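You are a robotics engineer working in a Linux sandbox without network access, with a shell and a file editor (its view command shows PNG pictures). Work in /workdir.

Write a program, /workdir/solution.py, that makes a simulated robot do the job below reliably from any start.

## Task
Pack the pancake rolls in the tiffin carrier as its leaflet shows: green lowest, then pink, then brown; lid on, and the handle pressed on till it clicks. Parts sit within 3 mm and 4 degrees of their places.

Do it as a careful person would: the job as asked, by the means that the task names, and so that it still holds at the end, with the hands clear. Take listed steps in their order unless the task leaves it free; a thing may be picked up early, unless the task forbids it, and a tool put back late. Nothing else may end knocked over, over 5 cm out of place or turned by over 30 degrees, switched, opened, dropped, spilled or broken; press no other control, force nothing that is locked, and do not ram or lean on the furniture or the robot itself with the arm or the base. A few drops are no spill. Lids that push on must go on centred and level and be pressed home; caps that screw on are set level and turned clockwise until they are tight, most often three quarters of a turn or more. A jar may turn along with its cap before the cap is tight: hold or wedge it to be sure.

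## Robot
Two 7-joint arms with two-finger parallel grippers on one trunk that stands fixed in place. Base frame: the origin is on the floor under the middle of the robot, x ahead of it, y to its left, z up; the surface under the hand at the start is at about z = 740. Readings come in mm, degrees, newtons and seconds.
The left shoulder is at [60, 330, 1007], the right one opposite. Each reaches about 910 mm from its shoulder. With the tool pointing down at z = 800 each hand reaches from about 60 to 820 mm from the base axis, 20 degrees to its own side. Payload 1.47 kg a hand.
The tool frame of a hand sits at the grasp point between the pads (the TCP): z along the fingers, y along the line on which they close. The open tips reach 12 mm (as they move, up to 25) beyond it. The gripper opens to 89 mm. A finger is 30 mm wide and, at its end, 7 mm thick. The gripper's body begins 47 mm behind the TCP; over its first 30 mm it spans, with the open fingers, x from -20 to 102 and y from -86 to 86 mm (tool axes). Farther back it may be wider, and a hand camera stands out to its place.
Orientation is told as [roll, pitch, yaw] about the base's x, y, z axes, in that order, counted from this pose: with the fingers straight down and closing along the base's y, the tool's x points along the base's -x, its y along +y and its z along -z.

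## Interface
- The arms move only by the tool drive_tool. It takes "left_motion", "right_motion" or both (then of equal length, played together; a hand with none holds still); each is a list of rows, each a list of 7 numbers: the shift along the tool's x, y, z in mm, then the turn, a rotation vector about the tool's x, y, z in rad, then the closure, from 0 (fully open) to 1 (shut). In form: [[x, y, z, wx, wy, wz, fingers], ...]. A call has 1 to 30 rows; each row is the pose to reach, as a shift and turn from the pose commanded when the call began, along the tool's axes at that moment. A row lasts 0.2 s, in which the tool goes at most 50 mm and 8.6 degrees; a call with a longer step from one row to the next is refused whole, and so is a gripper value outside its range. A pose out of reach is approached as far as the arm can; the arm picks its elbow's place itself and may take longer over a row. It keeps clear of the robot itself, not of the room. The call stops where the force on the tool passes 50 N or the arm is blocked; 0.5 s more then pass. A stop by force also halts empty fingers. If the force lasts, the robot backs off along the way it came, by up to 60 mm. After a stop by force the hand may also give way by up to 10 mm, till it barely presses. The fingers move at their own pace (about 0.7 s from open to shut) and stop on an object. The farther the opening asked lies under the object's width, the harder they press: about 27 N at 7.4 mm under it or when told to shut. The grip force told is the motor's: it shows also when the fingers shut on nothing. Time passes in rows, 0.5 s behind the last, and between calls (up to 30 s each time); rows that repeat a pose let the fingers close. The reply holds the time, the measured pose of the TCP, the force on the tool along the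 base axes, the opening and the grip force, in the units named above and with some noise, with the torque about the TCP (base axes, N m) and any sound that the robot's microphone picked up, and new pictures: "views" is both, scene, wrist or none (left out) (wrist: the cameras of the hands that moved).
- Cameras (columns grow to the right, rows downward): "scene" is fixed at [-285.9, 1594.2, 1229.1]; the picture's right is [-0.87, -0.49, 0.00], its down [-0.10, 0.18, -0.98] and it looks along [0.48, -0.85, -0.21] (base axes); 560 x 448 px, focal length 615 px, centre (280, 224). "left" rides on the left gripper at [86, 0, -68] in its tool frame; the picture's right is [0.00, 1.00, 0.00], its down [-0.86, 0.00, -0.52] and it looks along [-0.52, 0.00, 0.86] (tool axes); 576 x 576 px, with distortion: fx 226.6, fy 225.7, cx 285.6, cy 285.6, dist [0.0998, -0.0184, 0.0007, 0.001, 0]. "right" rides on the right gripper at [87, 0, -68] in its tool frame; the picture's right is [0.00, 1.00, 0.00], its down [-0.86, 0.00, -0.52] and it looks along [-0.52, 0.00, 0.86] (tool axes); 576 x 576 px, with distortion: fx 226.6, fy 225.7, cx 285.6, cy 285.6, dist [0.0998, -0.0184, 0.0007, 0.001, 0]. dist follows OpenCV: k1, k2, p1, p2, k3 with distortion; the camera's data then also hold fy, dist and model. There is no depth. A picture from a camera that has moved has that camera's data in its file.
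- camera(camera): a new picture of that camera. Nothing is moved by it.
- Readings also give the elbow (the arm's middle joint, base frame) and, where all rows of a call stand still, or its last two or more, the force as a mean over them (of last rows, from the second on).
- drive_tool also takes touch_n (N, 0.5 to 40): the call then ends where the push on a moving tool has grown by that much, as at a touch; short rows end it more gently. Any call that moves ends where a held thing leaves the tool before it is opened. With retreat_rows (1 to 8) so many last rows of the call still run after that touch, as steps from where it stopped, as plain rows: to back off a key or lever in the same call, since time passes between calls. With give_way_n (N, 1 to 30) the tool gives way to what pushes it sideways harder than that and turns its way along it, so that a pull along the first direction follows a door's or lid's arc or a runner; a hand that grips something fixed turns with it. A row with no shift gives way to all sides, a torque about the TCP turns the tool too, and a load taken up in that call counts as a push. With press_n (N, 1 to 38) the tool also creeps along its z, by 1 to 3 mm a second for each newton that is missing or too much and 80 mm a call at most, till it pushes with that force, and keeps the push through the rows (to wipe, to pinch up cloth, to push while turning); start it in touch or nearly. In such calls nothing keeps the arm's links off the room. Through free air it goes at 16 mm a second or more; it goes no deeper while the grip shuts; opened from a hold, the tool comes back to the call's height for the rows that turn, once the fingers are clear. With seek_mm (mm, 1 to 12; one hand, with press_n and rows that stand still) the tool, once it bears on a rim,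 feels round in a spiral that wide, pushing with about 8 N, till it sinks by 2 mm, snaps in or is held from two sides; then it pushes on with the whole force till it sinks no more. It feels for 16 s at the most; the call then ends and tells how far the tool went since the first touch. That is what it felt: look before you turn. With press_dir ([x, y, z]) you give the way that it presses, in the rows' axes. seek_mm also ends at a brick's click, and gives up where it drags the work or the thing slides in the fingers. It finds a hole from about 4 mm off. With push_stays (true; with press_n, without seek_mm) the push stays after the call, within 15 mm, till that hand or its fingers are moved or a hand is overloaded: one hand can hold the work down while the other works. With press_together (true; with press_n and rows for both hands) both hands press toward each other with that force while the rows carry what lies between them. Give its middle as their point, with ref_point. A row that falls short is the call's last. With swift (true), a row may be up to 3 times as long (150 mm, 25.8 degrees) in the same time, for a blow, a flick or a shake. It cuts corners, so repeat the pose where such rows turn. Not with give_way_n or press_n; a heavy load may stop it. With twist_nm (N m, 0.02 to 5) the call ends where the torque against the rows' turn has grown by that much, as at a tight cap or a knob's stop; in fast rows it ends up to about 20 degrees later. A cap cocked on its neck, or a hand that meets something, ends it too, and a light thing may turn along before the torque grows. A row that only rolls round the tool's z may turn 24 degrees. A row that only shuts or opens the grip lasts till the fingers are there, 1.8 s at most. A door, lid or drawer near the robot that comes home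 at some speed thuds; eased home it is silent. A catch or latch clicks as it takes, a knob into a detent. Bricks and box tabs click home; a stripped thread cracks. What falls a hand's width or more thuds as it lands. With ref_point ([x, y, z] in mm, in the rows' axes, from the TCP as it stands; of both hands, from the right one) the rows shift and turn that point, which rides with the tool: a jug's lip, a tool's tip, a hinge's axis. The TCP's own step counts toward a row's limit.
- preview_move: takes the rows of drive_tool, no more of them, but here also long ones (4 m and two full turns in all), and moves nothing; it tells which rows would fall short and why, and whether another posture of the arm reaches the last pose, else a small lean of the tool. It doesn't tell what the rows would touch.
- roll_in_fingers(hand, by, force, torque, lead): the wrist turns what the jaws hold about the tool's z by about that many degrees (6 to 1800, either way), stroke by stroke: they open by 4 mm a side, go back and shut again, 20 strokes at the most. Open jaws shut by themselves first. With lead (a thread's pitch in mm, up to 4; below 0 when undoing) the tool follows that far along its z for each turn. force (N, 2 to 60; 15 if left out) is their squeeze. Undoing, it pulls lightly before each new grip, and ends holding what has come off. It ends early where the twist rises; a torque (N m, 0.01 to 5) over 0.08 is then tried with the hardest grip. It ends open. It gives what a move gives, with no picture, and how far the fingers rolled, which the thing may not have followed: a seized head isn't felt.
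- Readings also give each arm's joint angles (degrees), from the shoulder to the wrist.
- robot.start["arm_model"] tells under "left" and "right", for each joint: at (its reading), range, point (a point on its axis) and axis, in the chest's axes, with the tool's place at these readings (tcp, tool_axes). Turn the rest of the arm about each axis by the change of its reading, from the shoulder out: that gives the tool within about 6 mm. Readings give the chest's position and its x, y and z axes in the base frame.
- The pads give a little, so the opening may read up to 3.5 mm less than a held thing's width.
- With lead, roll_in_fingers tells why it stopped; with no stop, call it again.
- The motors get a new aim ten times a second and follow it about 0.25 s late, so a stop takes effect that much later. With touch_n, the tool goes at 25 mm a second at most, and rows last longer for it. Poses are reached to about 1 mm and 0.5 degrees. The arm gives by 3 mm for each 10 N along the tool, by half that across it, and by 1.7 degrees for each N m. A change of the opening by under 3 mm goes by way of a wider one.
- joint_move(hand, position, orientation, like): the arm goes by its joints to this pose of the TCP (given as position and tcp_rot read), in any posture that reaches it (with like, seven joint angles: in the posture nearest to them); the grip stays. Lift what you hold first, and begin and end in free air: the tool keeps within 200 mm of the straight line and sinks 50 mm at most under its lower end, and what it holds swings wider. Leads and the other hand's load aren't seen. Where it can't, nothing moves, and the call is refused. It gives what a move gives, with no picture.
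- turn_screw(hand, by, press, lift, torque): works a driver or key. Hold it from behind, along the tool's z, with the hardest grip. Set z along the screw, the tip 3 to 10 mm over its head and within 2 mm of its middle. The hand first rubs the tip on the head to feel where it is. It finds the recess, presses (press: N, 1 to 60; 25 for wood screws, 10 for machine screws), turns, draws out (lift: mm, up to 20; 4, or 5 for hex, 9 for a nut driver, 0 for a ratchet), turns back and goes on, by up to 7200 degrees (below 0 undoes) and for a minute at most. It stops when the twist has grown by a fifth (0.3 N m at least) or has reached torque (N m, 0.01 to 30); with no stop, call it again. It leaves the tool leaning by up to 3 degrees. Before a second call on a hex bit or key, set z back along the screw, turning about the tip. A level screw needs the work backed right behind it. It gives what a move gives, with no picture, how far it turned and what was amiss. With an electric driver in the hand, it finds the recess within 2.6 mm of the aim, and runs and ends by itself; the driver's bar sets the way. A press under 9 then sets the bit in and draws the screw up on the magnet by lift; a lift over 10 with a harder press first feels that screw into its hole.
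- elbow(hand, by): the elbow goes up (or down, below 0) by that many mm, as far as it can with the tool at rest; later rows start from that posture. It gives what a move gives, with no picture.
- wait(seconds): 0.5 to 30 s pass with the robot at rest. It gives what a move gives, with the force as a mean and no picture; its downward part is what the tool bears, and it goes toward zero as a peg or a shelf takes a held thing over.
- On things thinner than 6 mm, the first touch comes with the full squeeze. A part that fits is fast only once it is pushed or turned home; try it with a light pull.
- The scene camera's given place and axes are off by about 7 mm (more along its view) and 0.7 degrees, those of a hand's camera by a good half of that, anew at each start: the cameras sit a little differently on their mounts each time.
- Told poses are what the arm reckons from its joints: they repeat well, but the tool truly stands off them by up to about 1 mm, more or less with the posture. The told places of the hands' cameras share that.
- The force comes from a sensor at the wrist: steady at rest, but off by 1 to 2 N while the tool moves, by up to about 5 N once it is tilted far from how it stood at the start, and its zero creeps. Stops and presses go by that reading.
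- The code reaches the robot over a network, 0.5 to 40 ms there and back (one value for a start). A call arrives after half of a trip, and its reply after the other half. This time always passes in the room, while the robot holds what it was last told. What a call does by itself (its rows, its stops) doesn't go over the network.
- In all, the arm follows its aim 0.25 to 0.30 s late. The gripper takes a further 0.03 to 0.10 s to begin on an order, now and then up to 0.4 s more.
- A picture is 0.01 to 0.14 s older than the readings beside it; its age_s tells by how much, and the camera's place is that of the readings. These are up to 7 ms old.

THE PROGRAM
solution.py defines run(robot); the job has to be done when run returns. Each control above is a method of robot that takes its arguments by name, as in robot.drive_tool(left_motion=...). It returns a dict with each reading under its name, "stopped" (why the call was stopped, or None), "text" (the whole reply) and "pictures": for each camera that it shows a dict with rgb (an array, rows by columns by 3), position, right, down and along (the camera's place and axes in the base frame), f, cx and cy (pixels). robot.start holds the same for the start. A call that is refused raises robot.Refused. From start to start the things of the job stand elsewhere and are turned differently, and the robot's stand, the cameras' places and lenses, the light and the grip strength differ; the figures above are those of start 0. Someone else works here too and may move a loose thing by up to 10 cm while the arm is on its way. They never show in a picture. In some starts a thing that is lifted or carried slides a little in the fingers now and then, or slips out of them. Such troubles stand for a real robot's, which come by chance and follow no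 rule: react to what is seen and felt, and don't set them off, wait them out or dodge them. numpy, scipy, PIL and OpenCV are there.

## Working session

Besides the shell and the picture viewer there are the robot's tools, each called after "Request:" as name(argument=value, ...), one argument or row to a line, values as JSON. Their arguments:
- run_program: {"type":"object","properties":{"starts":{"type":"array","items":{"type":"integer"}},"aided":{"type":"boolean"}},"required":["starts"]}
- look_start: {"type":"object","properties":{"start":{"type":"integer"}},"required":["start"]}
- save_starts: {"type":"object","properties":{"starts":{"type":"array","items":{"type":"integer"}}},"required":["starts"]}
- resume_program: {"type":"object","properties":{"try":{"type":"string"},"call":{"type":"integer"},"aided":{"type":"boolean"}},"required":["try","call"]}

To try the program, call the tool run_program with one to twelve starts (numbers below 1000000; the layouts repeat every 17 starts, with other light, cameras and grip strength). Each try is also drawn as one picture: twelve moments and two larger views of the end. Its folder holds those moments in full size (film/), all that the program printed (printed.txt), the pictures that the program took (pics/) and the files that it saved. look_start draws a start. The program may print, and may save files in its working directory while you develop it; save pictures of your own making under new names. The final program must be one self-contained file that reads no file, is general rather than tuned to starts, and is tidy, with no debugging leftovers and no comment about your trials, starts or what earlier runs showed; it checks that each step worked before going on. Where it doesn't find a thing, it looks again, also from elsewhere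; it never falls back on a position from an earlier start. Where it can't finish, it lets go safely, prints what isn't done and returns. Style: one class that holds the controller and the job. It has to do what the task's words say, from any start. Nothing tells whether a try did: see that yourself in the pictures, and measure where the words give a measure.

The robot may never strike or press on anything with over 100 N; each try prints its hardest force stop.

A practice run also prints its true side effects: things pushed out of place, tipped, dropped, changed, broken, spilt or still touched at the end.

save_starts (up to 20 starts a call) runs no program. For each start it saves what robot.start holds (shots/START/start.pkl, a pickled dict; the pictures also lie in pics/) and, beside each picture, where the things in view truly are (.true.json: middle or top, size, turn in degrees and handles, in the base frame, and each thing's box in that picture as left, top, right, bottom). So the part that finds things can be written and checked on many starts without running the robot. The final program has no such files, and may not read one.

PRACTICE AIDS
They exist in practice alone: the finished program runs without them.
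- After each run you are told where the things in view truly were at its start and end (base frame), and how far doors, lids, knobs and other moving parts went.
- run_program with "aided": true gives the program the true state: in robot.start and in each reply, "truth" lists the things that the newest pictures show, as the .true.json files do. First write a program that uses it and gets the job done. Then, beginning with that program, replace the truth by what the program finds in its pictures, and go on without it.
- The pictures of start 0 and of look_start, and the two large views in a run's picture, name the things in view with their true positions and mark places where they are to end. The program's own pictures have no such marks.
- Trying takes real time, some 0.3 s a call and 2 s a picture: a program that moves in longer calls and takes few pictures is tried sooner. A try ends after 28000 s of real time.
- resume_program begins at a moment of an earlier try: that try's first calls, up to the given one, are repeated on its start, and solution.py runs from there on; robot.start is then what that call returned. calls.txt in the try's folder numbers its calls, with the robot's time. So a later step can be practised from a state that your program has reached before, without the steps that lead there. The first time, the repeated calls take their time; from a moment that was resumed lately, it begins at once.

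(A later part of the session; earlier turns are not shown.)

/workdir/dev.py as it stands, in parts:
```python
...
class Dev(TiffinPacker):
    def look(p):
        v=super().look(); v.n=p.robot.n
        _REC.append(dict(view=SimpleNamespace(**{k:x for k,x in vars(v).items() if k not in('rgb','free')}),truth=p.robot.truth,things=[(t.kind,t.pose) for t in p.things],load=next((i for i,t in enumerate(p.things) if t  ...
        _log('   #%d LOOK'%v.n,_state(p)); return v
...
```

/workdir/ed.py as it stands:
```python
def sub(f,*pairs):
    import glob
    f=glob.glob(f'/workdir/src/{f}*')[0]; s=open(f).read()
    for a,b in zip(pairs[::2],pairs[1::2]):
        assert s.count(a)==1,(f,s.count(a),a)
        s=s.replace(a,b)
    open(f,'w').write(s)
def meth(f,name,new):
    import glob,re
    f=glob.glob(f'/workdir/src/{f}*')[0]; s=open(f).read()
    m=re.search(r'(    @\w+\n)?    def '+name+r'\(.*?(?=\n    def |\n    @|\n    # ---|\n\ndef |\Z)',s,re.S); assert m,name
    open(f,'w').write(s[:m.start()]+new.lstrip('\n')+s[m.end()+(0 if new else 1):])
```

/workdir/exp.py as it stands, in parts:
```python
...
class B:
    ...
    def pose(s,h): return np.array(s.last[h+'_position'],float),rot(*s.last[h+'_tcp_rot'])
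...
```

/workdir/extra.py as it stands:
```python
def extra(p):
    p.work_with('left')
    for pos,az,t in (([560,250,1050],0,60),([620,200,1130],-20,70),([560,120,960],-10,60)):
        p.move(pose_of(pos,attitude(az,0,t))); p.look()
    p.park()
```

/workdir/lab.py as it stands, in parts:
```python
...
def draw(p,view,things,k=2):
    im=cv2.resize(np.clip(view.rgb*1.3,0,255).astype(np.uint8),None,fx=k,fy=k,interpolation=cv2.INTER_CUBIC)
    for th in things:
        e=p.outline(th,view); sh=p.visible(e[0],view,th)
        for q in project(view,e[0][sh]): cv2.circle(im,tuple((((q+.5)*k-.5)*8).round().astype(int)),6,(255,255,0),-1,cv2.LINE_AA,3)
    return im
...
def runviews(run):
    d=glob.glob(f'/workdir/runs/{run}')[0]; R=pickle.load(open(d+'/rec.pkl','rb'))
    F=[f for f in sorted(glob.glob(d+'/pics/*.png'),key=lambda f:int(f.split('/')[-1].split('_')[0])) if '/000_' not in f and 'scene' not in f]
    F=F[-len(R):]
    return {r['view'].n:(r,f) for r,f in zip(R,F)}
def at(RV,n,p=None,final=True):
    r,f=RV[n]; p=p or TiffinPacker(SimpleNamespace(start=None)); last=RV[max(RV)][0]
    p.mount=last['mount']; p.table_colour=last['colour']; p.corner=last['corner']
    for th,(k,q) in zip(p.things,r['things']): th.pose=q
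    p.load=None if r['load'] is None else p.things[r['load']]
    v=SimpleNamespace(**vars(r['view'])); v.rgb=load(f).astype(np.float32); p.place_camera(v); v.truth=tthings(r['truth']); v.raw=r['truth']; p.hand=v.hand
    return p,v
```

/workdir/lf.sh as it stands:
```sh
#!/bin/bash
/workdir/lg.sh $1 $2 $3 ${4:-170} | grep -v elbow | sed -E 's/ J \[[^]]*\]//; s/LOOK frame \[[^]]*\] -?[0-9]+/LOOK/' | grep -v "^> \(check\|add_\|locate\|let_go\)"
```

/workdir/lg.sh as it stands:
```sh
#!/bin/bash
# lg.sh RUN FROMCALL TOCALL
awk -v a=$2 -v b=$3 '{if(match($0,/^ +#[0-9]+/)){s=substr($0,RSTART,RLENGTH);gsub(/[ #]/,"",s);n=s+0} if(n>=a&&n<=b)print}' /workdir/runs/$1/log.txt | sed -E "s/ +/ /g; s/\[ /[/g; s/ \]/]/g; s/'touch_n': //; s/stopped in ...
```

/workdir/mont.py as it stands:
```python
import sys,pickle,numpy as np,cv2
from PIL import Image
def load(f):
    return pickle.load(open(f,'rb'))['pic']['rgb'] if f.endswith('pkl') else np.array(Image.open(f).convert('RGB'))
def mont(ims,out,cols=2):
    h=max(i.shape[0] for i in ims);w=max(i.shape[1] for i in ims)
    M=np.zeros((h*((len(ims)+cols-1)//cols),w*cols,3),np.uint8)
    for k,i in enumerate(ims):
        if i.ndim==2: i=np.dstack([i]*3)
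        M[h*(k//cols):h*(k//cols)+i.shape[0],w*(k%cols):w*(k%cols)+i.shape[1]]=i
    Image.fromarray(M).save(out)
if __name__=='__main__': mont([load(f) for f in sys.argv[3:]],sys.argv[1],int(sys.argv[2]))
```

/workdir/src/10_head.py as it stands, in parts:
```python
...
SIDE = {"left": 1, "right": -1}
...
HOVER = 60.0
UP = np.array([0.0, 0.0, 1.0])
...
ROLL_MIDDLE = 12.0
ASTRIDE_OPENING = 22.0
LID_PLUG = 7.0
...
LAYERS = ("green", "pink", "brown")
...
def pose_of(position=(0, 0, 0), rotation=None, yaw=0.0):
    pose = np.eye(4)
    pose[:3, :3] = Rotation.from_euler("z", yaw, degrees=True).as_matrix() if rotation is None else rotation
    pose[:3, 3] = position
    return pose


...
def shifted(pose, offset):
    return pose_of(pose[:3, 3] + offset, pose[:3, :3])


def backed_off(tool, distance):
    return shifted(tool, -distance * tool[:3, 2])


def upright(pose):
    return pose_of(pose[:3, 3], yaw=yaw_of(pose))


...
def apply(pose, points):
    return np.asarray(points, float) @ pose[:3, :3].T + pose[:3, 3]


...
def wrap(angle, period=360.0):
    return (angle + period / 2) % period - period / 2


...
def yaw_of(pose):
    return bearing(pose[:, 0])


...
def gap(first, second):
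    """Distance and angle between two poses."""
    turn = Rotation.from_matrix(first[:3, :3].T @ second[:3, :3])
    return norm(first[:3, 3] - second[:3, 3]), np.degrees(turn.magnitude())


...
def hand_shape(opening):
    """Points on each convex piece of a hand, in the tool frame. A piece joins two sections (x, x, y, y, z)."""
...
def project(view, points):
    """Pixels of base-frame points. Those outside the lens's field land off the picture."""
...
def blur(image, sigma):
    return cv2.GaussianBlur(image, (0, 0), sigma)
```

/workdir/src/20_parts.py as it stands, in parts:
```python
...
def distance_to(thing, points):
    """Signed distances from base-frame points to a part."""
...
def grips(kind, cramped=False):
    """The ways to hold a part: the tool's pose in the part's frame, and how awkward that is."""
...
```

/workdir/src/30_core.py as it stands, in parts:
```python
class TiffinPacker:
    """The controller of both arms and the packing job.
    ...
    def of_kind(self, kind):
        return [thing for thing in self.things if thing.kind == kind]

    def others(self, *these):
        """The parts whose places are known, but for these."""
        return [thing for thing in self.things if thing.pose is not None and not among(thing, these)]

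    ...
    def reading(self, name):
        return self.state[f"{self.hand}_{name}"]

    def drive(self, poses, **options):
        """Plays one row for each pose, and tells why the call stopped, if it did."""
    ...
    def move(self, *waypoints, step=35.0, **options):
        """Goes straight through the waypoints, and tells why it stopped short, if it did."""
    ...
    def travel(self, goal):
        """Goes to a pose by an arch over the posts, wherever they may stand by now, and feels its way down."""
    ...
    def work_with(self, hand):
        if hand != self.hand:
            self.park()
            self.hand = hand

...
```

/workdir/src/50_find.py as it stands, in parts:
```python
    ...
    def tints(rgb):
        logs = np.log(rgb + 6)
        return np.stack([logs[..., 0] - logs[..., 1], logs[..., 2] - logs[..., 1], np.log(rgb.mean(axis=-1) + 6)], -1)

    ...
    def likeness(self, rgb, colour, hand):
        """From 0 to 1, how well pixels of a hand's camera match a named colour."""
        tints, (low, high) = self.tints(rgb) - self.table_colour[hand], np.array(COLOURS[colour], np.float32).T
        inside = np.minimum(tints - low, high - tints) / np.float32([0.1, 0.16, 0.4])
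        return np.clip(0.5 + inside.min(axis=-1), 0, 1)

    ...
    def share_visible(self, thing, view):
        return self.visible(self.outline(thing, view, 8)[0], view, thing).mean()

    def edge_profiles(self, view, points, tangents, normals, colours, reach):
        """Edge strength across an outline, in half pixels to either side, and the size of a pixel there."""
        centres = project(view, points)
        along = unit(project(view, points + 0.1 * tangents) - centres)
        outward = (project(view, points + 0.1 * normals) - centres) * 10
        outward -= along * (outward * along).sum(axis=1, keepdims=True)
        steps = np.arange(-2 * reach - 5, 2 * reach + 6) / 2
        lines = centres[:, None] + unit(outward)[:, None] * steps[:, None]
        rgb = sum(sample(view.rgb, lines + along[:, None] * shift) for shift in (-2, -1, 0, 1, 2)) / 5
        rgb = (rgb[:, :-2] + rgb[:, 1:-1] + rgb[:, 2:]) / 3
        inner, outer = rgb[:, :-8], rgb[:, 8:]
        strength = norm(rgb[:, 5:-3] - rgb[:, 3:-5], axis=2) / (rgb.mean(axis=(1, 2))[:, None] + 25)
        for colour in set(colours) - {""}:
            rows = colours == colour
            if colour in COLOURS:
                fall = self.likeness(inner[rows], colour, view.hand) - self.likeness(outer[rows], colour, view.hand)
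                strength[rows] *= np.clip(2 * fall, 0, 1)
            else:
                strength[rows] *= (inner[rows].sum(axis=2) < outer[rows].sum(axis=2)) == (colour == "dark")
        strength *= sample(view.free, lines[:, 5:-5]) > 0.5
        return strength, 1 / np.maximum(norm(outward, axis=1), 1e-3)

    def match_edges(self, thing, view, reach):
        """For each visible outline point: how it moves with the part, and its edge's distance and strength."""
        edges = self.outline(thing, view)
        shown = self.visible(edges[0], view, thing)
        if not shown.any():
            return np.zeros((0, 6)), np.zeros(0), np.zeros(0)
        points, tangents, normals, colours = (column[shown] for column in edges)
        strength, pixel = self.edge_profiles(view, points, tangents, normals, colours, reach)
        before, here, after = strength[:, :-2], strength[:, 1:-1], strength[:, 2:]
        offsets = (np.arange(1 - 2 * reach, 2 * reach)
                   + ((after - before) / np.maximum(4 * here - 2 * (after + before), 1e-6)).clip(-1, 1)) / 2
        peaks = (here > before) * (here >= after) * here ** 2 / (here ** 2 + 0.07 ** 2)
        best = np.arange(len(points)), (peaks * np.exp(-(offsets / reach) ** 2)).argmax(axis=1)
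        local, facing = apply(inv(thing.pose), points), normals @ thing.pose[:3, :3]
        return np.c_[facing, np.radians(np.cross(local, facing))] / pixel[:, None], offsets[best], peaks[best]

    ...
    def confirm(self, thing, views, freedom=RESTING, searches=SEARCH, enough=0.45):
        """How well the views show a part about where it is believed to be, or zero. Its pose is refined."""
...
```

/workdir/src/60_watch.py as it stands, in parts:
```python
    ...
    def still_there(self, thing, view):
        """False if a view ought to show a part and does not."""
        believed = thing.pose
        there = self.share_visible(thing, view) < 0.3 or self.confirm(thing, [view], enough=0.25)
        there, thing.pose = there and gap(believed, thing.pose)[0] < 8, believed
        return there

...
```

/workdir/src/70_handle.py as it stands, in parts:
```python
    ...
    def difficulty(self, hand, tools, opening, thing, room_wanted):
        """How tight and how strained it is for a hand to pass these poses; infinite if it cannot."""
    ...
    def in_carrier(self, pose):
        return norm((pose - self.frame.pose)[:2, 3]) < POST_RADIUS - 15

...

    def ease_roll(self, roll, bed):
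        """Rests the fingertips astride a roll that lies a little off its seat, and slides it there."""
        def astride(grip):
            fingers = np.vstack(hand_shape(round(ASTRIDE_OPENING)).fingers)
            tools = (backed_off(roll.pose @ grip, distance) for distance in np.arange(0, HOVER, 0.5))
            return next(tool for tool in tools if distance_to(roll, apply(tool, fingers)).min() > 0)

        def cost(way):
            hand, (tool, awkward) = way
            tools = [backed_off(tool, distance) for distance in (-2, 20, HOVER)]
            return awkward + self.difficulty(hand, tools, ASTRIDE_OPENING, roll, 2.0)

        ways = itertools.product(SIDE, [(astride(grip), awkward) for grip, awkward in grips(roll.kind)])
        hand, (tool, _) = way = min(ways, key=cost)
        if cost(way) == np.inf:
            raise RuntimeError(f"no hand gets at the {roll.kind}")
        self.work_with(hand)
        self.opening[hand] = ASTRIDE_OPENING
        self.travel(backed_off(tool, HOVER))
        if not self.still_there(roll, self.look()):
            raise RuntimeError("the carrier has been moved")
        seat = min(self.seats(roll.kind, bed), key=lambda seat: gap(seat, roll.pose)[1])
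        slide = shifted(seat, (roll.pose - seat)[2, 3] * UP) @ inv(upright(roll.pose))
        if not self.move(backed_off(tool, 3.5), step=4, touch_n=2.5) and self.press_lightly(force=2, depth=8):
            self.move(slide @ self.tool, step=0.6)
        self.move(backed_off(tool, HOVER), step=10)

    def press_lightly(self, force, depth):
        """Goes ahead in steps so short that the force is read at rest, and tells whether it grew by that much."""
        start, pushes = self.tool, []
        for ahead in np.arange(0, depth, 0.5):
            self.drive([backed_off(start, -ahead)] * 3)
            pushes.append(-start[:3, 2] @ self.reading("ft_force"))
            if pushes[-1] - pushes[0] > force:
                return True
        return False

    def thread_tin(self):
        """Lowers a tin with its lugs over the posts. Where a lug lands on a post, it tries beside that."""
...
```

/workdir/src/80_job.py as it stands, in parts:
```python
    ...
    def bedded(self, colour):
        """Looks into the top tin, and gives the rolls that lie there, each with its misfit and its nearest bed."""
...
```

```bash
cd /workdir && ./lf.sh 025_start8 340 420 400 | sed -E 's/LOOK .*ti\([^)]*812[^)]*\)/LOOK/' | grep -v "fit frame" | cut -c1-150
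```

```text
 #341 t631 r 2 [464.8 51.9 968.1] [0.1 20.5 169.4] F [0.3 -0.9 -0.3] w 28.9 0.0 
 #342 LOOK br(40.8,4.6,851|1,0) br(-42.3,1.3,851|0,0) ti(-0.1,1.0,857|1,0)
 fit tin [342] sup 0.79 [550.5 71.2 835.6] -94.1 moved 0.4 0.2 err [0.4 0.2 1.1] yaw -0.1 tilt 0.2/0
 fit brown [342] sup 0.89 [553.8 112.9 851.7] -5.1 moved 0.5 0.1 err [-0.2 -0.1 0.7] yaw -0.1 tilt 0.0/0
 misfit brown 0.25 [-41.8 0.4 16.1]
 fit brown [342] sup 0.93 [550.1 30.6 851.6] -3.3 moved 2.7 0.9 err [0.1 0.6 0.6] yaw 0.7 tilt 0.0/0
 misfit brown 0.97 [40.6 2.5 15.9]
> ease_roll brown 1 
 #343 t635 r 11 [358.7 -297 1034.5] [-0.2 3.1 178.2] F [0.6 -0.5 0] w 28.9 0.0 
 #344 t636 r 3 [340.1 -359.8 1046.6] [-0.1 -0.1 179.8] F [0.5 -0.5 -0.1] w 28.9 0.1 
 #345 t639 l 12 [521.6 43.6 961.1] [7.5 18.6 178.9] F [0.2 -0.7 0.6] w 21.9 0.0 
 #347 t642 l 2 {3} [521.6 43.8 944.9] [7.3 19.1 179.4] F [0.5 -0.8 0.9] w 21.9 0.1 
 #348 LOOK br(40.8,4.6,851|1,0) br(-42.3,1.3,851|0,0) ti(-0.1,1.0,857|1,0)
 #349 t645 l 16 {2.5} [540.3 35.6 890.7] [7.2 19 178.9] F [0.6 -0.7 0.9] w 21.9 0.0 
 #350 t646 l 3 [540.3 35.7 890.8] [7.2 19 178.9] F [0.5 -0.7 0.8] w 21.9 0.0 
 #351 t648 l 3 [540.3 35.7 890.8] [7.2 19 178.9] F [0.5 -0.6 0.8] w 21.9 0.0 
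 #352 t649 l 3 [540.2 35.5 889.6] [7.2 19 178.9] F [0.5 -0.6 1] w 21.9 0.0 
 #353 t650 l 3 [541.7 35.2 888.5] [7.2 19 178.9] F [0.3 -0.7 0.7] w 21.9 0.1 
 #354 t651 l 3 [540.1 35.6 889.4] [7.2 19 178.9] F [0.4 -0.8 0.9] w 21.9 0.0 
 #355 t652 l 3 [541.5 35 888.7] [7.2 19 178.9] F [0.4 -0.6 0.7] w 21.9 0.2 
 #356 t653 l 3 [541.5 35.1 887.4] [7.2 19 178.9] F [0.3 -0.5 0.8] w 21.9 0.1 
 #357 t654 l 3 [541.5 35.1 887.5] [7.2 19 178.9] F [0.3 -0.5 0.8] w 21.9 0.1 
 #358 t656 l 3 [541.8 35.3 886.8] [7.2 19 178.9] F [0.6 -0.6 1.4] w 21.9 0.2 
 #359 t657 l 3 [541.7 35.3 886.7] [7.2 19 178.9] F [0.5 -0.5 1.2] w 21.9 0.2 
 #360 t658 l 3 [541.7 35.1 886.1] [7.3 19 178.9] F [0.7 -0.5 2] w 21.9 0.6 
 #361 t659 l 3 [542 34.4 885.4] [7.2 19 178.9] F [0.5 -0.1 2.6] w 21.9 0.5 
 #362 t660 l 3 [542 34.4 885.4] [7.2 19 178.9] F [0.6 -0.2 2.6] w 21.9 0.2 
 #363 t661 l 3 [542.1 35.6 884.9] [7.3 19 178.9] F [-0.3 -1.4 3.1] w 21.9 0.4 
 #364 t663 l 6 [539.7 34.4 884.6] [7.3 19.1 178.5] F [0.5 -0.4 1.8] w 22.4 1.1 
 #365 t665 l 8 [522.4 43.4 943.5] [7.2 18.5 178.7] F [0.3 -0.8 0.7] w 21.9 0.0 
 #366 t666 l 4 [490.7 64.1 970.4] [7.2 18.5 178.7] F [0.5 -0.7 0.7] w 21.9 0.0 
 #367 LOOK br(42.0,1.7,851|1,0) br(-42.3,1.3,851|0,0) ti(-0.1,1.0,857|1,0)
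 fit tin [367] sup 0.81 [549.4 70 835.8] -94.1 moved 1.6 0.0 err [-0.6 -1 1.3] yaw -0.1 tilt 0.0/0
 fit brown [367] sup 0.88 [552.3 111.9 851.9] -3.9 moved 1.9 1.2 err [-1.7 -1.1 0.9] yaw 1.1 tilt 0.0/0
 misfit brown 0.05 [-41.9 -0.1 16.1]
 fit brown [367] sup 0.89 [545.9 28.4 851.8] -4.5 moved 4.7 1.2 err [-1.1 -0.6 0.8] yaw -0.5 tilt 0.0/0
 misfit brown 0.21 [41.7 -0.6 16]
> ease_roll brown 1 
 #368 t668 l 3 [531.3 54.9 962.7] [15.3 9.6 178.3] F [0.1 -0.4 0.8] w 21.9 0.1 
 #370 t671 l 2 {3} [531.2 54.5 942.7] [15.3 9.7 178.2] F [0.5 -1 0.6] w 21.9 0.1 
 #371 LOOK br(42.0,1.7,851|1,0) br(-42.3,1.3,851|0,0) ti(-0.1,1.0,857|1,0)
 #372 t675 l 16 {2.5} [539.6 38.9 889.8] [15.2 9.6 177.7] F [0.4 -1 0.6] w 21.9 0.1 
 #373 t676 l 3 [539.6 38.9 890] [15.2 9.6 177.7] F [0.4 -0.9 0.8] w 21.9 0.2 
 #374 t677 l 3 [539.5 39 889.1] [15.2 9.6 177.7] F [0.5 -0.8 0.8] w 21.9 0.1 
 #375 t678 l 3 [539.9 38 889.1] [15.2 9.6 177.7] F [0.5 -0.8 0.7] w 21.9 0.1 
 #376 t679 l 3 [539.5 39 888] [15.2 9.6 177.7] F [0.4 -0.8 0.6] w 21.9 0.0 
 #377 t680 l 3 [540 38.1 888.1] [15.2 9.6 177.7] F [0.1 -0.7 0.9] w 21.9 0.0 
 #378 t681 l 3 [540.8 38.6 887] [15.2 9.7 177.7] F [0.5 -0.8 0.8] w 21.9 0.1 
 #379 t682 l 3 [540.2 38.2 887.2] [15.2 9.6 177.7] F [0.1 -0.8 0.8] w 21.9 0.0 
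 #380 t684 l 3 [540.2 38.2 887.2] [15.2 9.6 177.7] F [0.3 -0.9 0.8] w 21.9 0.0 
 #381 t685 l 3 [539.6 36.9 885] [15.2 9.7 177.7] F [0.3 -0.9 0.9] w 21.9 0.1 
 #382 t686 l 3 [540.1 38.2 886.1] [15.2 9.6 177.7] F [0.4 -0.7 0.6] w 21.9 0.0 
 #383 t687 l 3 [540.4 37.2 884.8] [15.3 9.6 177.7] F [0.4 -0.7 0.6] w 21.9 0.1 
 #384 t688 l 3 [540.4 37.2 884.8] [15.2 9.6 177.7] F [0.5 -1 0.5] w 21.9 0.1 
 #385 t689 l 3 [540.6 37.6 883.8] [15.3 9.6 177.7] F [0.2 -0.7 1.4] w 21.9 0.3 
 #386 t690 l 3 [540.6 37.6 883.7] [15.3 9.6 177.7] F [0 -0.8 1.1] w 21.9 0.4 
 #387 t692 l 3 [541 36.4 883.1] [14.8 9.4 177.7] F [0.7 -1.2 2] w 21.9 0.7 
 #388 t693 l 3 [540.4 37.8 882.9] [15.3 9.6 177.8] F [0.1 -0.9 1.6] w 21.9 0.1 
 #389 t695 l 8 [530.9 53.5 942.6] [15.3 9.7 178.3] F [0.4 -0.7 0.5] w 21.9 0.0 
 #390 t696 l 4 [505.6 84.4 970.4] [15.4 9.7 178.3] F [0.4 -0.7 1.1] w 21.9 0.0 
 #391 LOOK br(42.0,1.7,851|1,0) br(-42.3,1.3,851|0,0) ti(-0.1,1.0,857|1,0)
 fit tin [391] sup 0.76 [549.5 69.9 835.9] -94.0 moved 0.2 0.1 err [-0.5 -1.1 1.4] yaw -0.0 tilt 0.0/0
 fit brown [391] sup 0.91 [552.2 111.7 851.9] -5.3 moved 0.2 1.3 err [-1.8 -1.3 0.9] yaw -0.3 tilt 0.0/0
 misfit brown 0.31 [-41.9 -0.3 16]
 fit brown [391] sup 0.69 [545.4 27.7 851.8] -4.0 moved 0.9 0.5 err [-1.6 -1.3 0.8] yaw 0.0 tilt 0.0/0
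 fit brown [391] sup 0.69 [545.5 27.8 851.8] -4.1 moved 0.7 0.4 err [-1.5 -1.2 0.8] yaw -0.1 tilt 0.0/0
 misfit brown 0.35 [42.3 -1 15.9]
> ease_roll brown 1 
 #392 t698 l 3 [520 54.1 963.8] [15.8 18.2 -179.2] F [0.2 -1.1 0.9] w 21.9 0.0 
 #393 t700 l 2 {3} [520 54.3 942.4] [15.6 18.5 -178.8] F [0.5 -0.8 0.6] w 21.9 0.1 
 #394 LOOK br(42.0,1.7,851|1,0) br(-42.3,1.3,851|0,0) ti(-0.1,1.0,857|1,0)
 #395 t704 l 16 {2.5} [538 38.2 890.2] [15.8 18.1 -179.3] F [0.6 -0.7 0.8] w 21.9 0.2 
 #396 t705 l 3 [538 38.2 890.2] [15.8 18.1 -179.3] F [0.4 -0.7 0.7] w 21.9 0.1 
 #397 t706 l 3 [537.9 38.2 889.2] [15.8 18.1 -179.3] F [0.3 -0.9 0.7] w 21.9 0.0 
 #398 t707 l 3 [538.4 37.5 889.3] [15.8 18.1 -179.3] F [0.4 -0.8 0.7] w 21.9 0.0 
 #399 t708 l 3 [538.3 37.5 889.3] [15.8 18.1 -179.3] F [0.5 -1 0.5] w 21.9 0.1 
 #400 t709 l 3 [539.2 37.8 888.2] [15.8 18.1 -179.3] F [0.7 -0.7 0.8] w 21.9 0.1 
 #401 t710 l 3 [538.2 37.4 888.4] [15.8 18.1 -179.3] F [0.2 -0.7 0.8] w 21.9 0.0 
 #402 t712 l 3 [539.2 37.7 887.3] [15.8 18.1 -179.3] F [0.5 -0.8 0.7] w 21.9 0.1 
 #403 t713 l 3 [539.2 37.8 887.3] [15.8 18.1 -179.3] F [0.5 -0.8 0.5] w 21.9 0.1 
 #404 t714 l 3 [538.7 36.6 886.3] [15.8 18.1 -179.3] F [0.4 -0.6 0.8] w 21.9 0.1 
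 #405 t715 l 3 [539.7 36.8 886.4] [15.8 18.1 -179.3] F [0.5 -1 0.6] w 21.9 0.1 
 #406 t716 l 3 [539.5 36.8 885.4] [15.8 18.1 -179.3] F [0.3 -1.1 0.7] w 21.9 0.0 
 #407 t717 l 3 [539.5 36.8 885.4] [15.8 18.1 -179.3] F [0.3 -1 0.6] w 21.9 0.3 
 #408 t718 l 3 [539.7 37.1 884.7] [15.8 18.1 -179.3] F [0.9 -0.8 1.3] w 21.9 0.2 
 #409 t720 l 3 [540.2 36.3 884] [15.8 18.1 -179.3] F [0.4 -0.5 2.4] w 22.4 0.8 
 #410 t721 l 3 [540.1 36.3 883.9] [15.8 18.1 -179.3] F [0.6 -0.6 2.1] w 22.4 0.5 
 #411 t722 l 3 [540.1 36.4 883.5] [15.8 18.1 -179.3] F [0.6 -0.6 2.5] w 21.9 0.5 
 #412 t724 l 8 [520 53.5 940.9] [15.9 18.3 -178.7] F [0.4 -1.1 0.2] w 21.9 0.0 
 #413 t725 l 4 [488.8 79.5 972.1] [15.9 18.5 -178.8] F [0.3 -0.9 0.4] w 21.9 0.0 
 #414 LOOK br(44.1,0.8,851|3,0) br(-42.3,1.3,851|0,0) ti(-0.1,1.0,857|1,0)
 fit tin [414] sup 0.79 [549.5 70 836] -94.0 moved 0.2 0.0 err [-0.5 -1 1.5] yaw -0.0 tilt 0.0/0
 fit brown [414] sup 0.75 [552.5 110.7 852] -4.8 moved 1.1 0.5 err [-1.5 -2.3 1] yaw 0.2 tilt 0.0/0
 misfit brown 0.41 [-40.8 0.1 16]
 fit brown [414] sup 0.77 [544.9 26.6 851.9] -1.9 moved 1.3 2.2 err [-1.1 -0.4 0.9] yaw 0.1 tilt 0.0/0
 misfit brown 0.74 [43.6 -1.5 15.9]
 #415 t728 l 11 [339.8 360.7 1046.4] [0.1 0 -180] F [0.3 -1 0.7] w 21.9 0.0 
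```

```bash
cd /workdir && export OMP_NUM_THREADS=1 OPENBLAS_NUM_THREADS=1; cat > /tmp/c.py <<'EOF'
from lab import *
RV=runviews('025_start8'); ims=[]
for n in (391,414):
    p,v=at(RV,n)
    tin=max(p.of_kind('tin'),key=lambda t:t.pose[2,3]); R=[r for r in p.of_kind('brown') if p.in_carrier(r.pose)]
    for r in R: print(p.confirm(r,[v]),apply(inv(tin.pose),r.pose[:3,3]))
    x,y=(project(v,apply(tin.pose,[0,0,25]))*4).astype(int)
    ims.append(draw(p,v,R,4)[y-300:y+300,x-420:x+420])
    L=p.likeness(blur(v.rgb,.8),'brown',v.hand); ims.append(np.dstack([cv2.resize((L*255).astype(np.uint8),None,fx=4,fy=4)[y-300:y+300,x-420:x+420]]*3))
mont(ims,'/tmp/a.png',2)
EOF
PYTHONPATH=. python /tmp/c.py
```

```text
Traceback (most recent call last):
  File "/tmp/c.py", line 1, in <module>
    from lab import *
  File "/workdir/lab.py", line 2, in <module>
    from mont import mont,load
  File "/workdir/mont.py", line 1, in <module>
    import sys,pickle,numpy as np,cv2
ModuleNotFoundError: No module named 'cv2'
```

View /tmp/a.png

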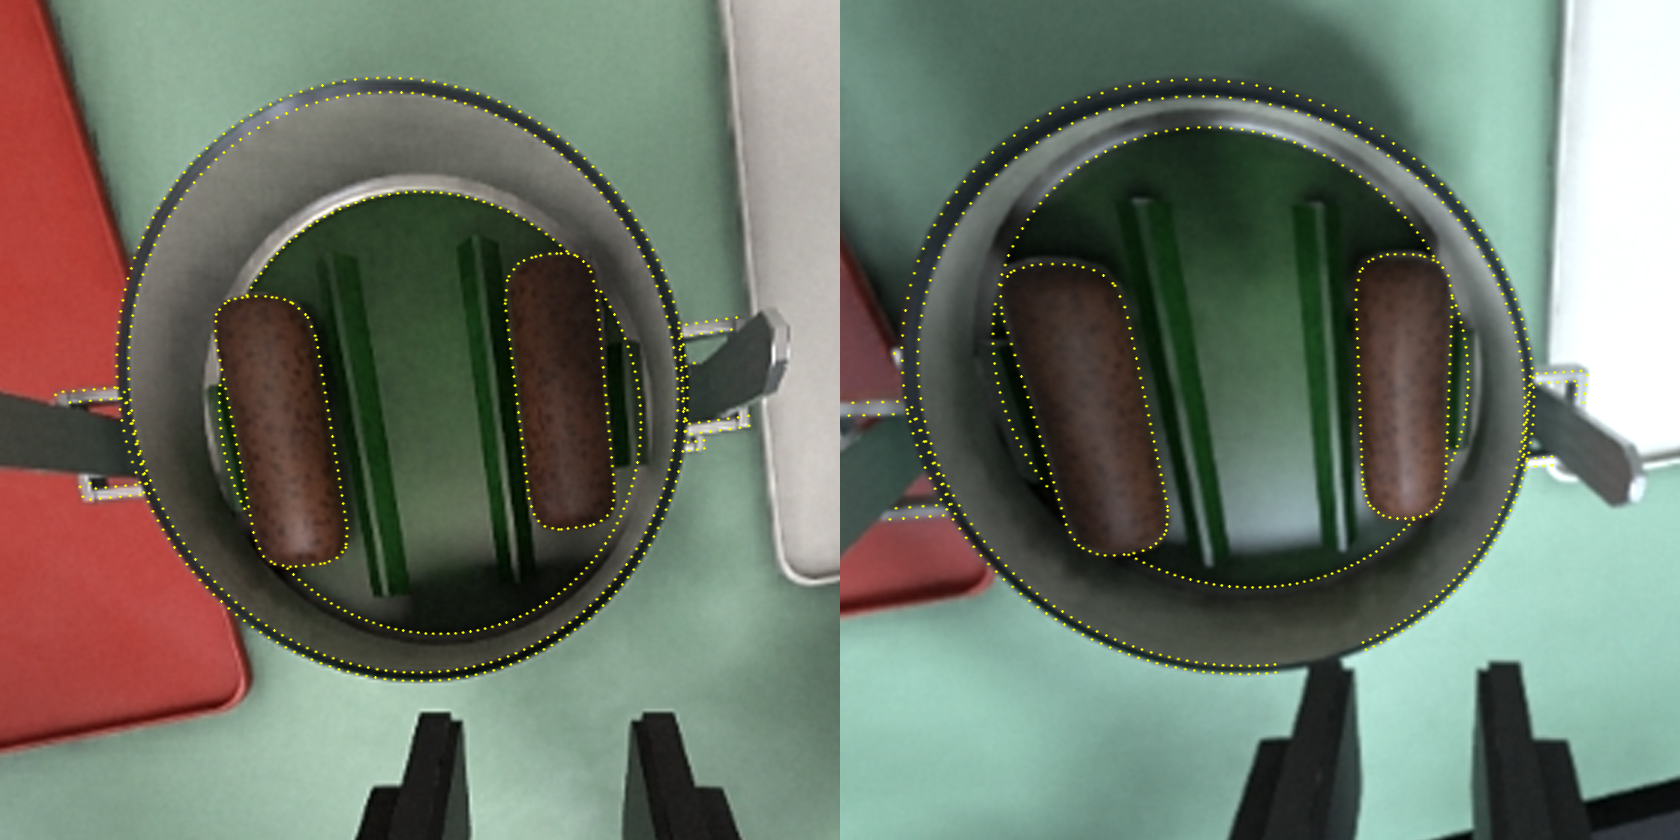

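```bash
cd /workdir && export OMP_NUM_THREADS=1 OPENBLAS_NUM_THREADS=1; python - < /tmp/c.py
```

```text
0.9094091 [-41.78  -0.21  16.12]
0.6925033 [42.42 -0.86 16.02]
0.7501319 [-40.9    0.04  16.1 ]
0.77352256 [43.49 -1.61 15.99]
```

View /tmp/a.png

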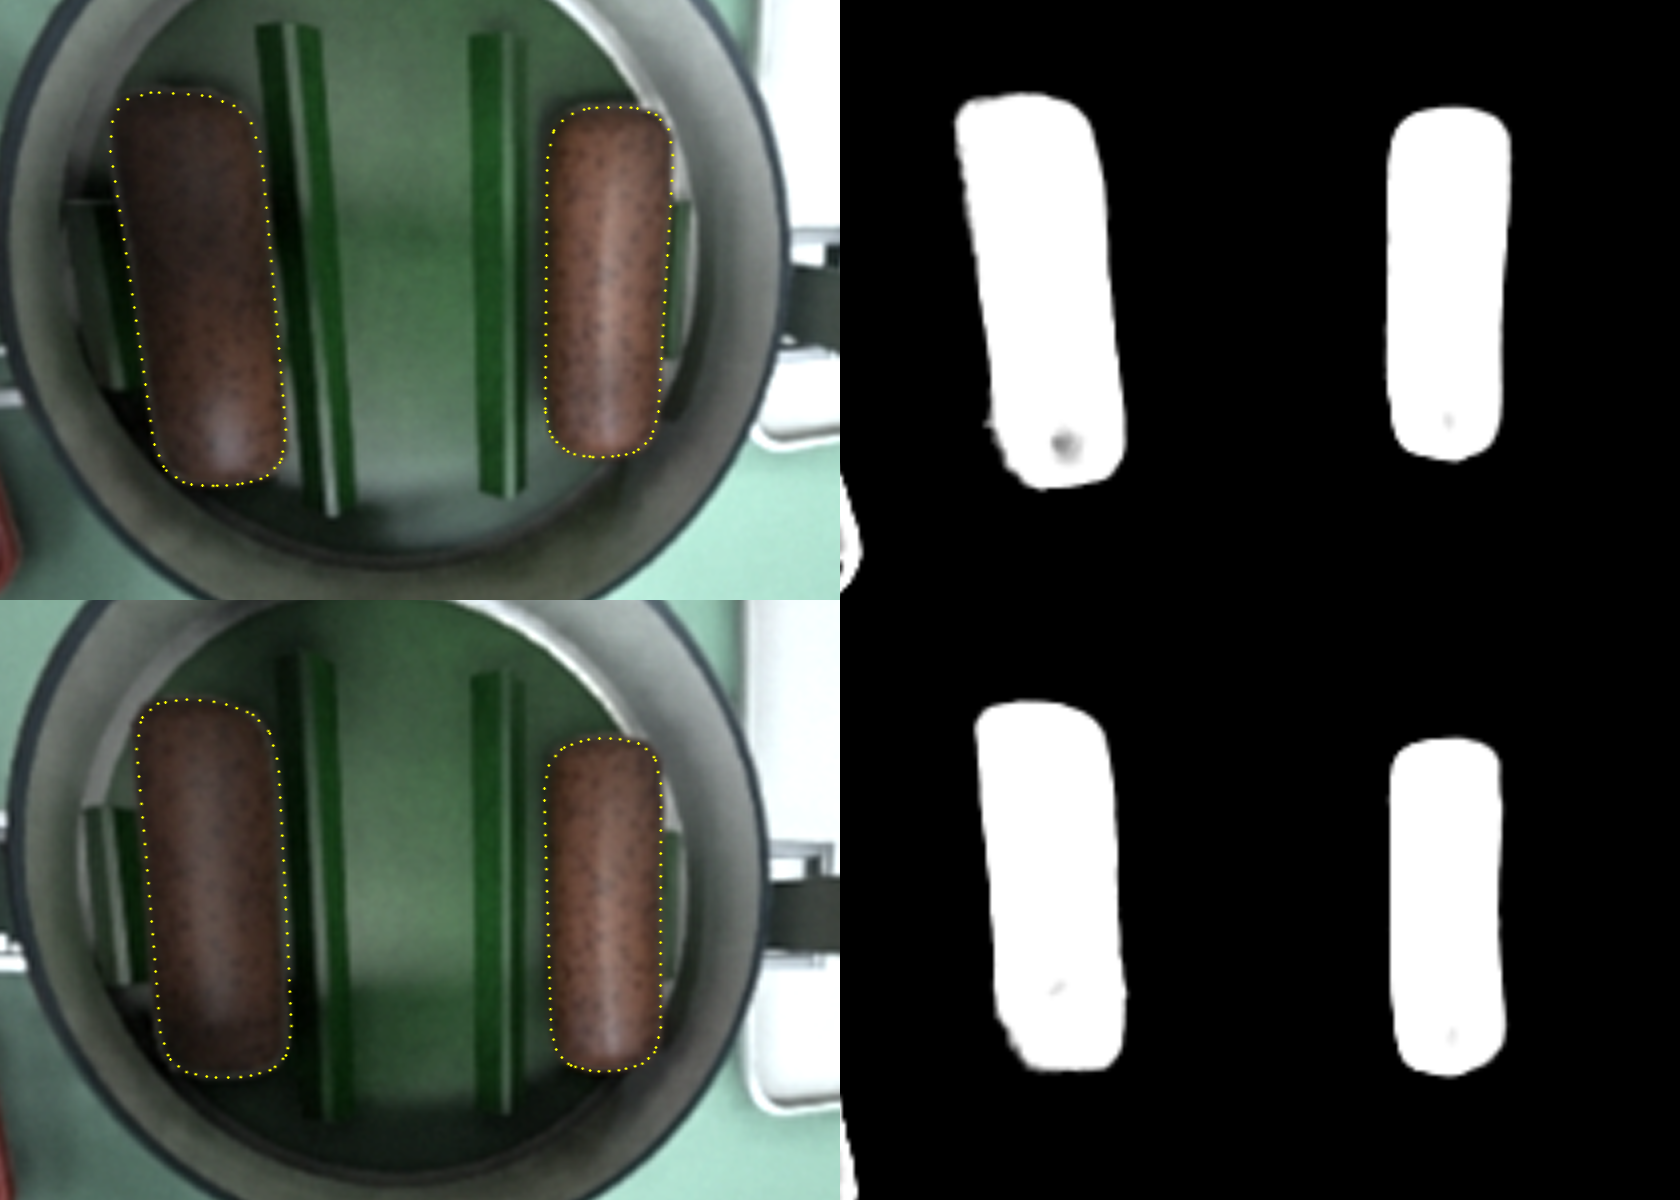

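```bash
cd /workdir && export OMP_NUM_THREADS=1 OPENBLAS_NUM_THREADS=1; cat > rep.py <<'EOF'
"""Repeatability of in-tin roll measurements for variants of the edge measure."""
from lab import *
import inspect,textwrap,collections
src=open('src/50_find.py').read(); i=src.index('    def edge_profiles'); src=textwrap.dedent(src[i:src.index('    def match_edges')])
def variant(*pairs):
    s=src
    for a,b in zip(pairs[::2],pairs[1::2]): assert a in s; s=s.replace(a,b)
    g=dict(globals()); exec(s,g); return g['edge_profiles']
A='norm(rgb[:, 5:-3] - rgb[:, 3:-5], axis=2)'
V={'base':variant(),
 'lum.3':variant(A,'2*norm((d:=rgb[:, 5:-3] - rgb[:, 3:-5])-.7*d.mean(2,keepdims=True), axis=2)'),
 'lum.1':variant(A,'3*norm((d:=rgb[:, 5:-3] - rgb[:, 3:-5])-.9*d.mean(2,keepdims=True), axis=2)'),
 'near':variant('rgb[:, :-8], rgb[:, 8:]','rgb[:, 2:-6], rgb[:, 6:-2]'),
 'chroma':variant(A+' / (rgb.mean(axis=(1, 2))[:, None] + 25)','1.5*norm((self.tints(rgb[:, 5:-3])-self.tints(rgb[:, 3:-5]))[...,:2],axis=2)')}
M={k:collections.defaultdict(list) for k in V}
for d in sorted(sum((glob.glob('runs/'+a) for a in sys.argv[1:]),[])):
    RV=runviews(d[5:])
    for n in RV:
        r=RV[n][0]; th=r['things']; fr=[q for k,q in th if k=='frame'][0]
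        if fr is None or norm((r['view'].camera-fr)[:2,3])>130: continue
        p,v=at(RV,n); tins=[t for t in p.others(p.load) if t.kind in('tin','lid') and p.in_carrier(t.pose)]
        if not tins: continue
        tin=max(tins,key=lambda t:t.pose[2,3])
        if v.camera[2,3]-tin.pose[2,3]>330 or (p.load and p.load.kind not in LAYERS): continue
        R=[(i,t) for i,t in enumerate(p.things) if t.kind in LAYERS and t is not p.load and t.pose is not None and p.in_carrier(t.pose) and t.pose[2,3]>tin.pose[2,3]]
        TiffinPacker.edge_profiles=V['base']; b=tin.pose
        if not R or not p.confirm(tin,[v],freedom=(4,4,1,.3,.3,3)): continue
        tin.pose=upright(tin.pose)
        for i,t in R:
            q=t.pose=tin.pose@inv(upright(b))@t.pose
            if p.share_visible(t,v)<.85: continue
            for k in V:
                TiffinPacker.edge_profiles=V[k]; t.pose=q; s=p.confirm(t,[v])
                M[k][d,i,t.kind].append([*apply(inv(tin.pose),t.pose[:3,3])[:2],wrap(yaw_of(t.pose)-yaw_of(tin.pose)-90,180),s,n])
pickle.dump(M,open('/tmp/rep.pkl','wb'))
for k in V:
  for c in LAYERS:
    X=[np.array(m) for key,m in M[k].items() if key[2]==c and len(m)>1]; D=np.vstack([(x-np.median(x,0))[:,:3] for x in X]); S=np.vstack(X)[:,3]
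    print(k,c,len(D),'sd',D.std(0),'p97',np.percentile(abs(D),97,axis=0),'sup',np.percentile(S,[0,10,50]))
EOF
time python rep.py '016_start[2568]' 016_start14 016_start15 016_start26
```

```text
base green 100 sd [0.5  0.52 0.53] p97 [1.35 1.16 1.16] sup [0.45 0.7  0.86]
base pink 123 sd [0.4  0.33 0.35] p97 [1.   1.01 0.84] sup [0.58 0.81 0.92]
base brown 104 sd [0.3  0.52 0.48] p97 [0.74 1.43 1.39] sup [0.49 0.73 0.89]
lum.3 green 100 sd [0.46 0.43 0.49] p97 [1.27 1.12 0.86] sup [0.47 0.74 0.88]
lum.3 pink 123 sd [0.4  0.33 0.35] p97 [1.05 0.91 0.86] sup [0.54 0.86 0.94]
lum.3 brown 104 sd [0.29 0.54 0.38] p97 [0.78 1.49 1.01] sup [0.45 0.74 0.9 ]
lum.1 green 100 sd [0.48 0.37 0.45] p97 [1.44 1.09 1.17] sup [0.48 0.78 0.91]
lum.1 pink 123 sd [0.41 0.34 0.29] p97 [1.15 1.   0.7 ] sup [0.5  0.88 0.96]
lum.1 brown 104 sd [0.3  0.55 0.34] p97 [0.94 1.41 1.11] sup [0.   0.75 0.91]
near green 100 sd [0.53 0.49 0.52] p97 [1.23 1.06 1.09] sup [0.   0.58 0.75]
near pink 123 sd [0.41 0.42 0.31] p97 [0.99 1.19 0.85] sup [0.45 0.8  0.94]
near brown 104 sd [0.31 0.62 0.39] p97 [0.98 1.74 1.04] sup [0.   0.69 0.87]
chroma green 100 sd [0.75 0.59 0.94] p97 [1.83 1.49 1.92] sup [0.   0.59 0.76]
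chroma pink 123 sd [0.8  0.6  0.78] p97 [2.24 1.88 2.34] sup [0.51 0.57 0.72]
chroma brown 104 sd [0.8  0.73 0.78] p97 [2.31 2.04 1.71] sup [0.   0.7  0.81]
real	2m1.778s
user	2m1.300s
sys	0m0.208s
```

```bash
cd /workdir && export OMP_NUM_THREADS=1 OPENBLAS_NUM_THREADS=1; python - <<'EOF'
from ed import *
meth('70','ease_roll','''
    def ease_roll(self, roll, bed):
        """Rests the fingertips astride a roll that lies a little off its seat, and slides it there."""
        def just_over(grip):
            fingers = np.vstack(hand_shape(ASTRIDE_OPENING).fingers)
            tools = (backed_off(roll.pose @ grip, distance) for distance in np.arange(0, HOVER, 0.5))
            return next(shifted(tool, UP) for tool in tools if distance_to(roll, apply(tool, fingers)).min() > 0)

        def cost(way):
            hand, (tool, awkward) = way
            tools = [shifted(tool, -4 * UP), backed_off(tool, 20), backed_off(tool, HOVER)]
            return awkward + self.difficulty(hand, tools, ASTRIDE_OPENING, roll, 2.0)

        ways = itertools.product(SIDE, [(just_over(grip), awkward) for grip, awkward in grips(roll.kind)])
        hand, (tool, _) = way = min(ways, key=cost)
        if cost(way) == np.inf:
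            raise RuntimeError(f"no hand gets at the {roll.kind}")
        self.work_with(hand)
        self.opening[hand] = ASTRIDE_OPENING
        self.travel(backed_off(tool, HOVER))
        if not self.still_there(roll, self.look()):
            raise RuntimeError("the carrier has been moved")
        seat = min(self.seats(roll.kind, bed), key=lambda seat: gap(seat, roll.pose)[1])
        slide = shifted(seat, (roll.pose - seat)[2, 3] * UP) @ inv(upright(roll.pose))
        if not self.move(tool, step=3, touch_n=2.5) and self.press_lightly(force=2, depth=9):
            self.move(slide @ self.tool, step=0.6)
        self.move(shifted(self.tool, 4 * UP), backed_off(tool, HOVER), step=10)
''')
meth('70','press_lightly','''
    def press_lightly(self, force, depth):
        """Goes down step by step, reading the force at rest, and tells whether that has grown so much."""
        start, pushes = self.tool, []
        for down in np.arange(0, depth, 0.6):
            self.drive([shifted(start, -down * UP)] * 3)
            pushes.append(self.reading("ft_force")[2])
            if pushes[-1] - pushes[0] > force:
                return True
        return False
''')
sub('10','ASTRIDE_OPENING = 22.0','ASTRIDE_OPENING = 22')
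EOF
cat > /tmp/x.py <<'EOF'
def before(p):
    seats=p.seats
    for bed,off in ((1,(0,0,0)),(-1,(2.5,1.5,0)),(-1,(0,0,0)),(1,(-1,1,4)),(1,(0,0,0))):
        f=p.bedded('brown')
        roll=[r for r,m,b in f if b==bed][0]
        p.seats=lambda k,b=0:[seats(k,b)[0]@pose_of([*off[:2],0],yaw=off[2]+y) for y in (0,180)]
        p.ease_roll(roll,bed); p.seats=seats
    p.bedded('brown')
    raise LookupError('test over')
EOF
python resume.py 016_start8 340 /tmp/x.py
```

```text
(no output)
```

Request:
resume_program(
  try="016_start8",
  call=340,
  aided=true,
)

```text
start 8: the program ran to its end; ended at 763 s after 92 calls; force stops 0; side effects: none; picture: runs/026_start8/film.png
truly, at the start (base frame, mm): carrier frame middle [609.0, 61.0, 830.0], turned -84.0 degrees; enamel tin middle [543.0, 280.0, 766.0], turned -135.0 degrees; green pancake roll middle [725.0, 33.0, 752.0], turned -105.0 degrees; green pancake roll middle [367.0, -233.0, 752.0], turned 36.0 degrees; green pancake roll middle [523.0, -238.0, 756.0], turned -25.0 degrees; enamel tin middle [543.0, 460.0, 766.0], turned -135.0 degrees; pink pancake roll middle [542.0, -111.0, 756.0], turned -179.0 degrees; pink pancake roll middle [630.0, -350.0, 756.0], turned -25.0 degrees; pink pancake roll middle [456.0, 11.0, 752.0], turned 72.0 degrees; enamel tin middle [717.0, 280.0, 766.0], turned -135.0 degrees; brown pancake roll middle [542.0, -415.0, 752.0], turned 128.0 degrees; brown pancake roll middle [640.0, -95.0, 756.0], turned 158.0 degrees; brown pancake roll middle [654.0, -245.0, 756.0], turned 165.0 degrees; enamel lid middle [717.0, 460.0, 762.0], turned -90.0 degrees; carrier handle middle [728.0, -220.0, 778.0], turned -90.0 degrees; white parts tray middle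 [618.0, -220.0, 746.0], turned -90.0 degrees
truly, at the end (base frame, mm): carrier frame middle [549.0, 71.0, 830.0], turned -95.0 degrees; enamel tin middle [550.0, 70.0, 767.0], turned 85.0 degrees; enamel tin middle [550.0, 71.0, 812.0], turned 85.0 degrees; enamel tin middle [550.0, 71.0, 857.0], turned 86.0 degrees; brown pancake roll middle [548.0, 29.0, 851.0], turned 179.0 degrees; brown pancake roll middle [554.0, 112.0, 851.0], turned 176.0 degrees; brown pancake roll middle [654.0, -245.0, 756.0], turned 165.0 degrees; enamel lid middle [717.0, 460.0, 762.0], turned -90.0 degrees; carrier handle middle [728.0, -220.0, 778.0], turned -90.0 degrees; red parts tray middle [630.0, 370.0, 746.0], turned -90.0 degrees; white parts tray middle [618.0, -220.0, 746.0], turned -90.0 degrees
Not done: tin, green, tin, pink, tin, brown, lid, handle (test over).
```

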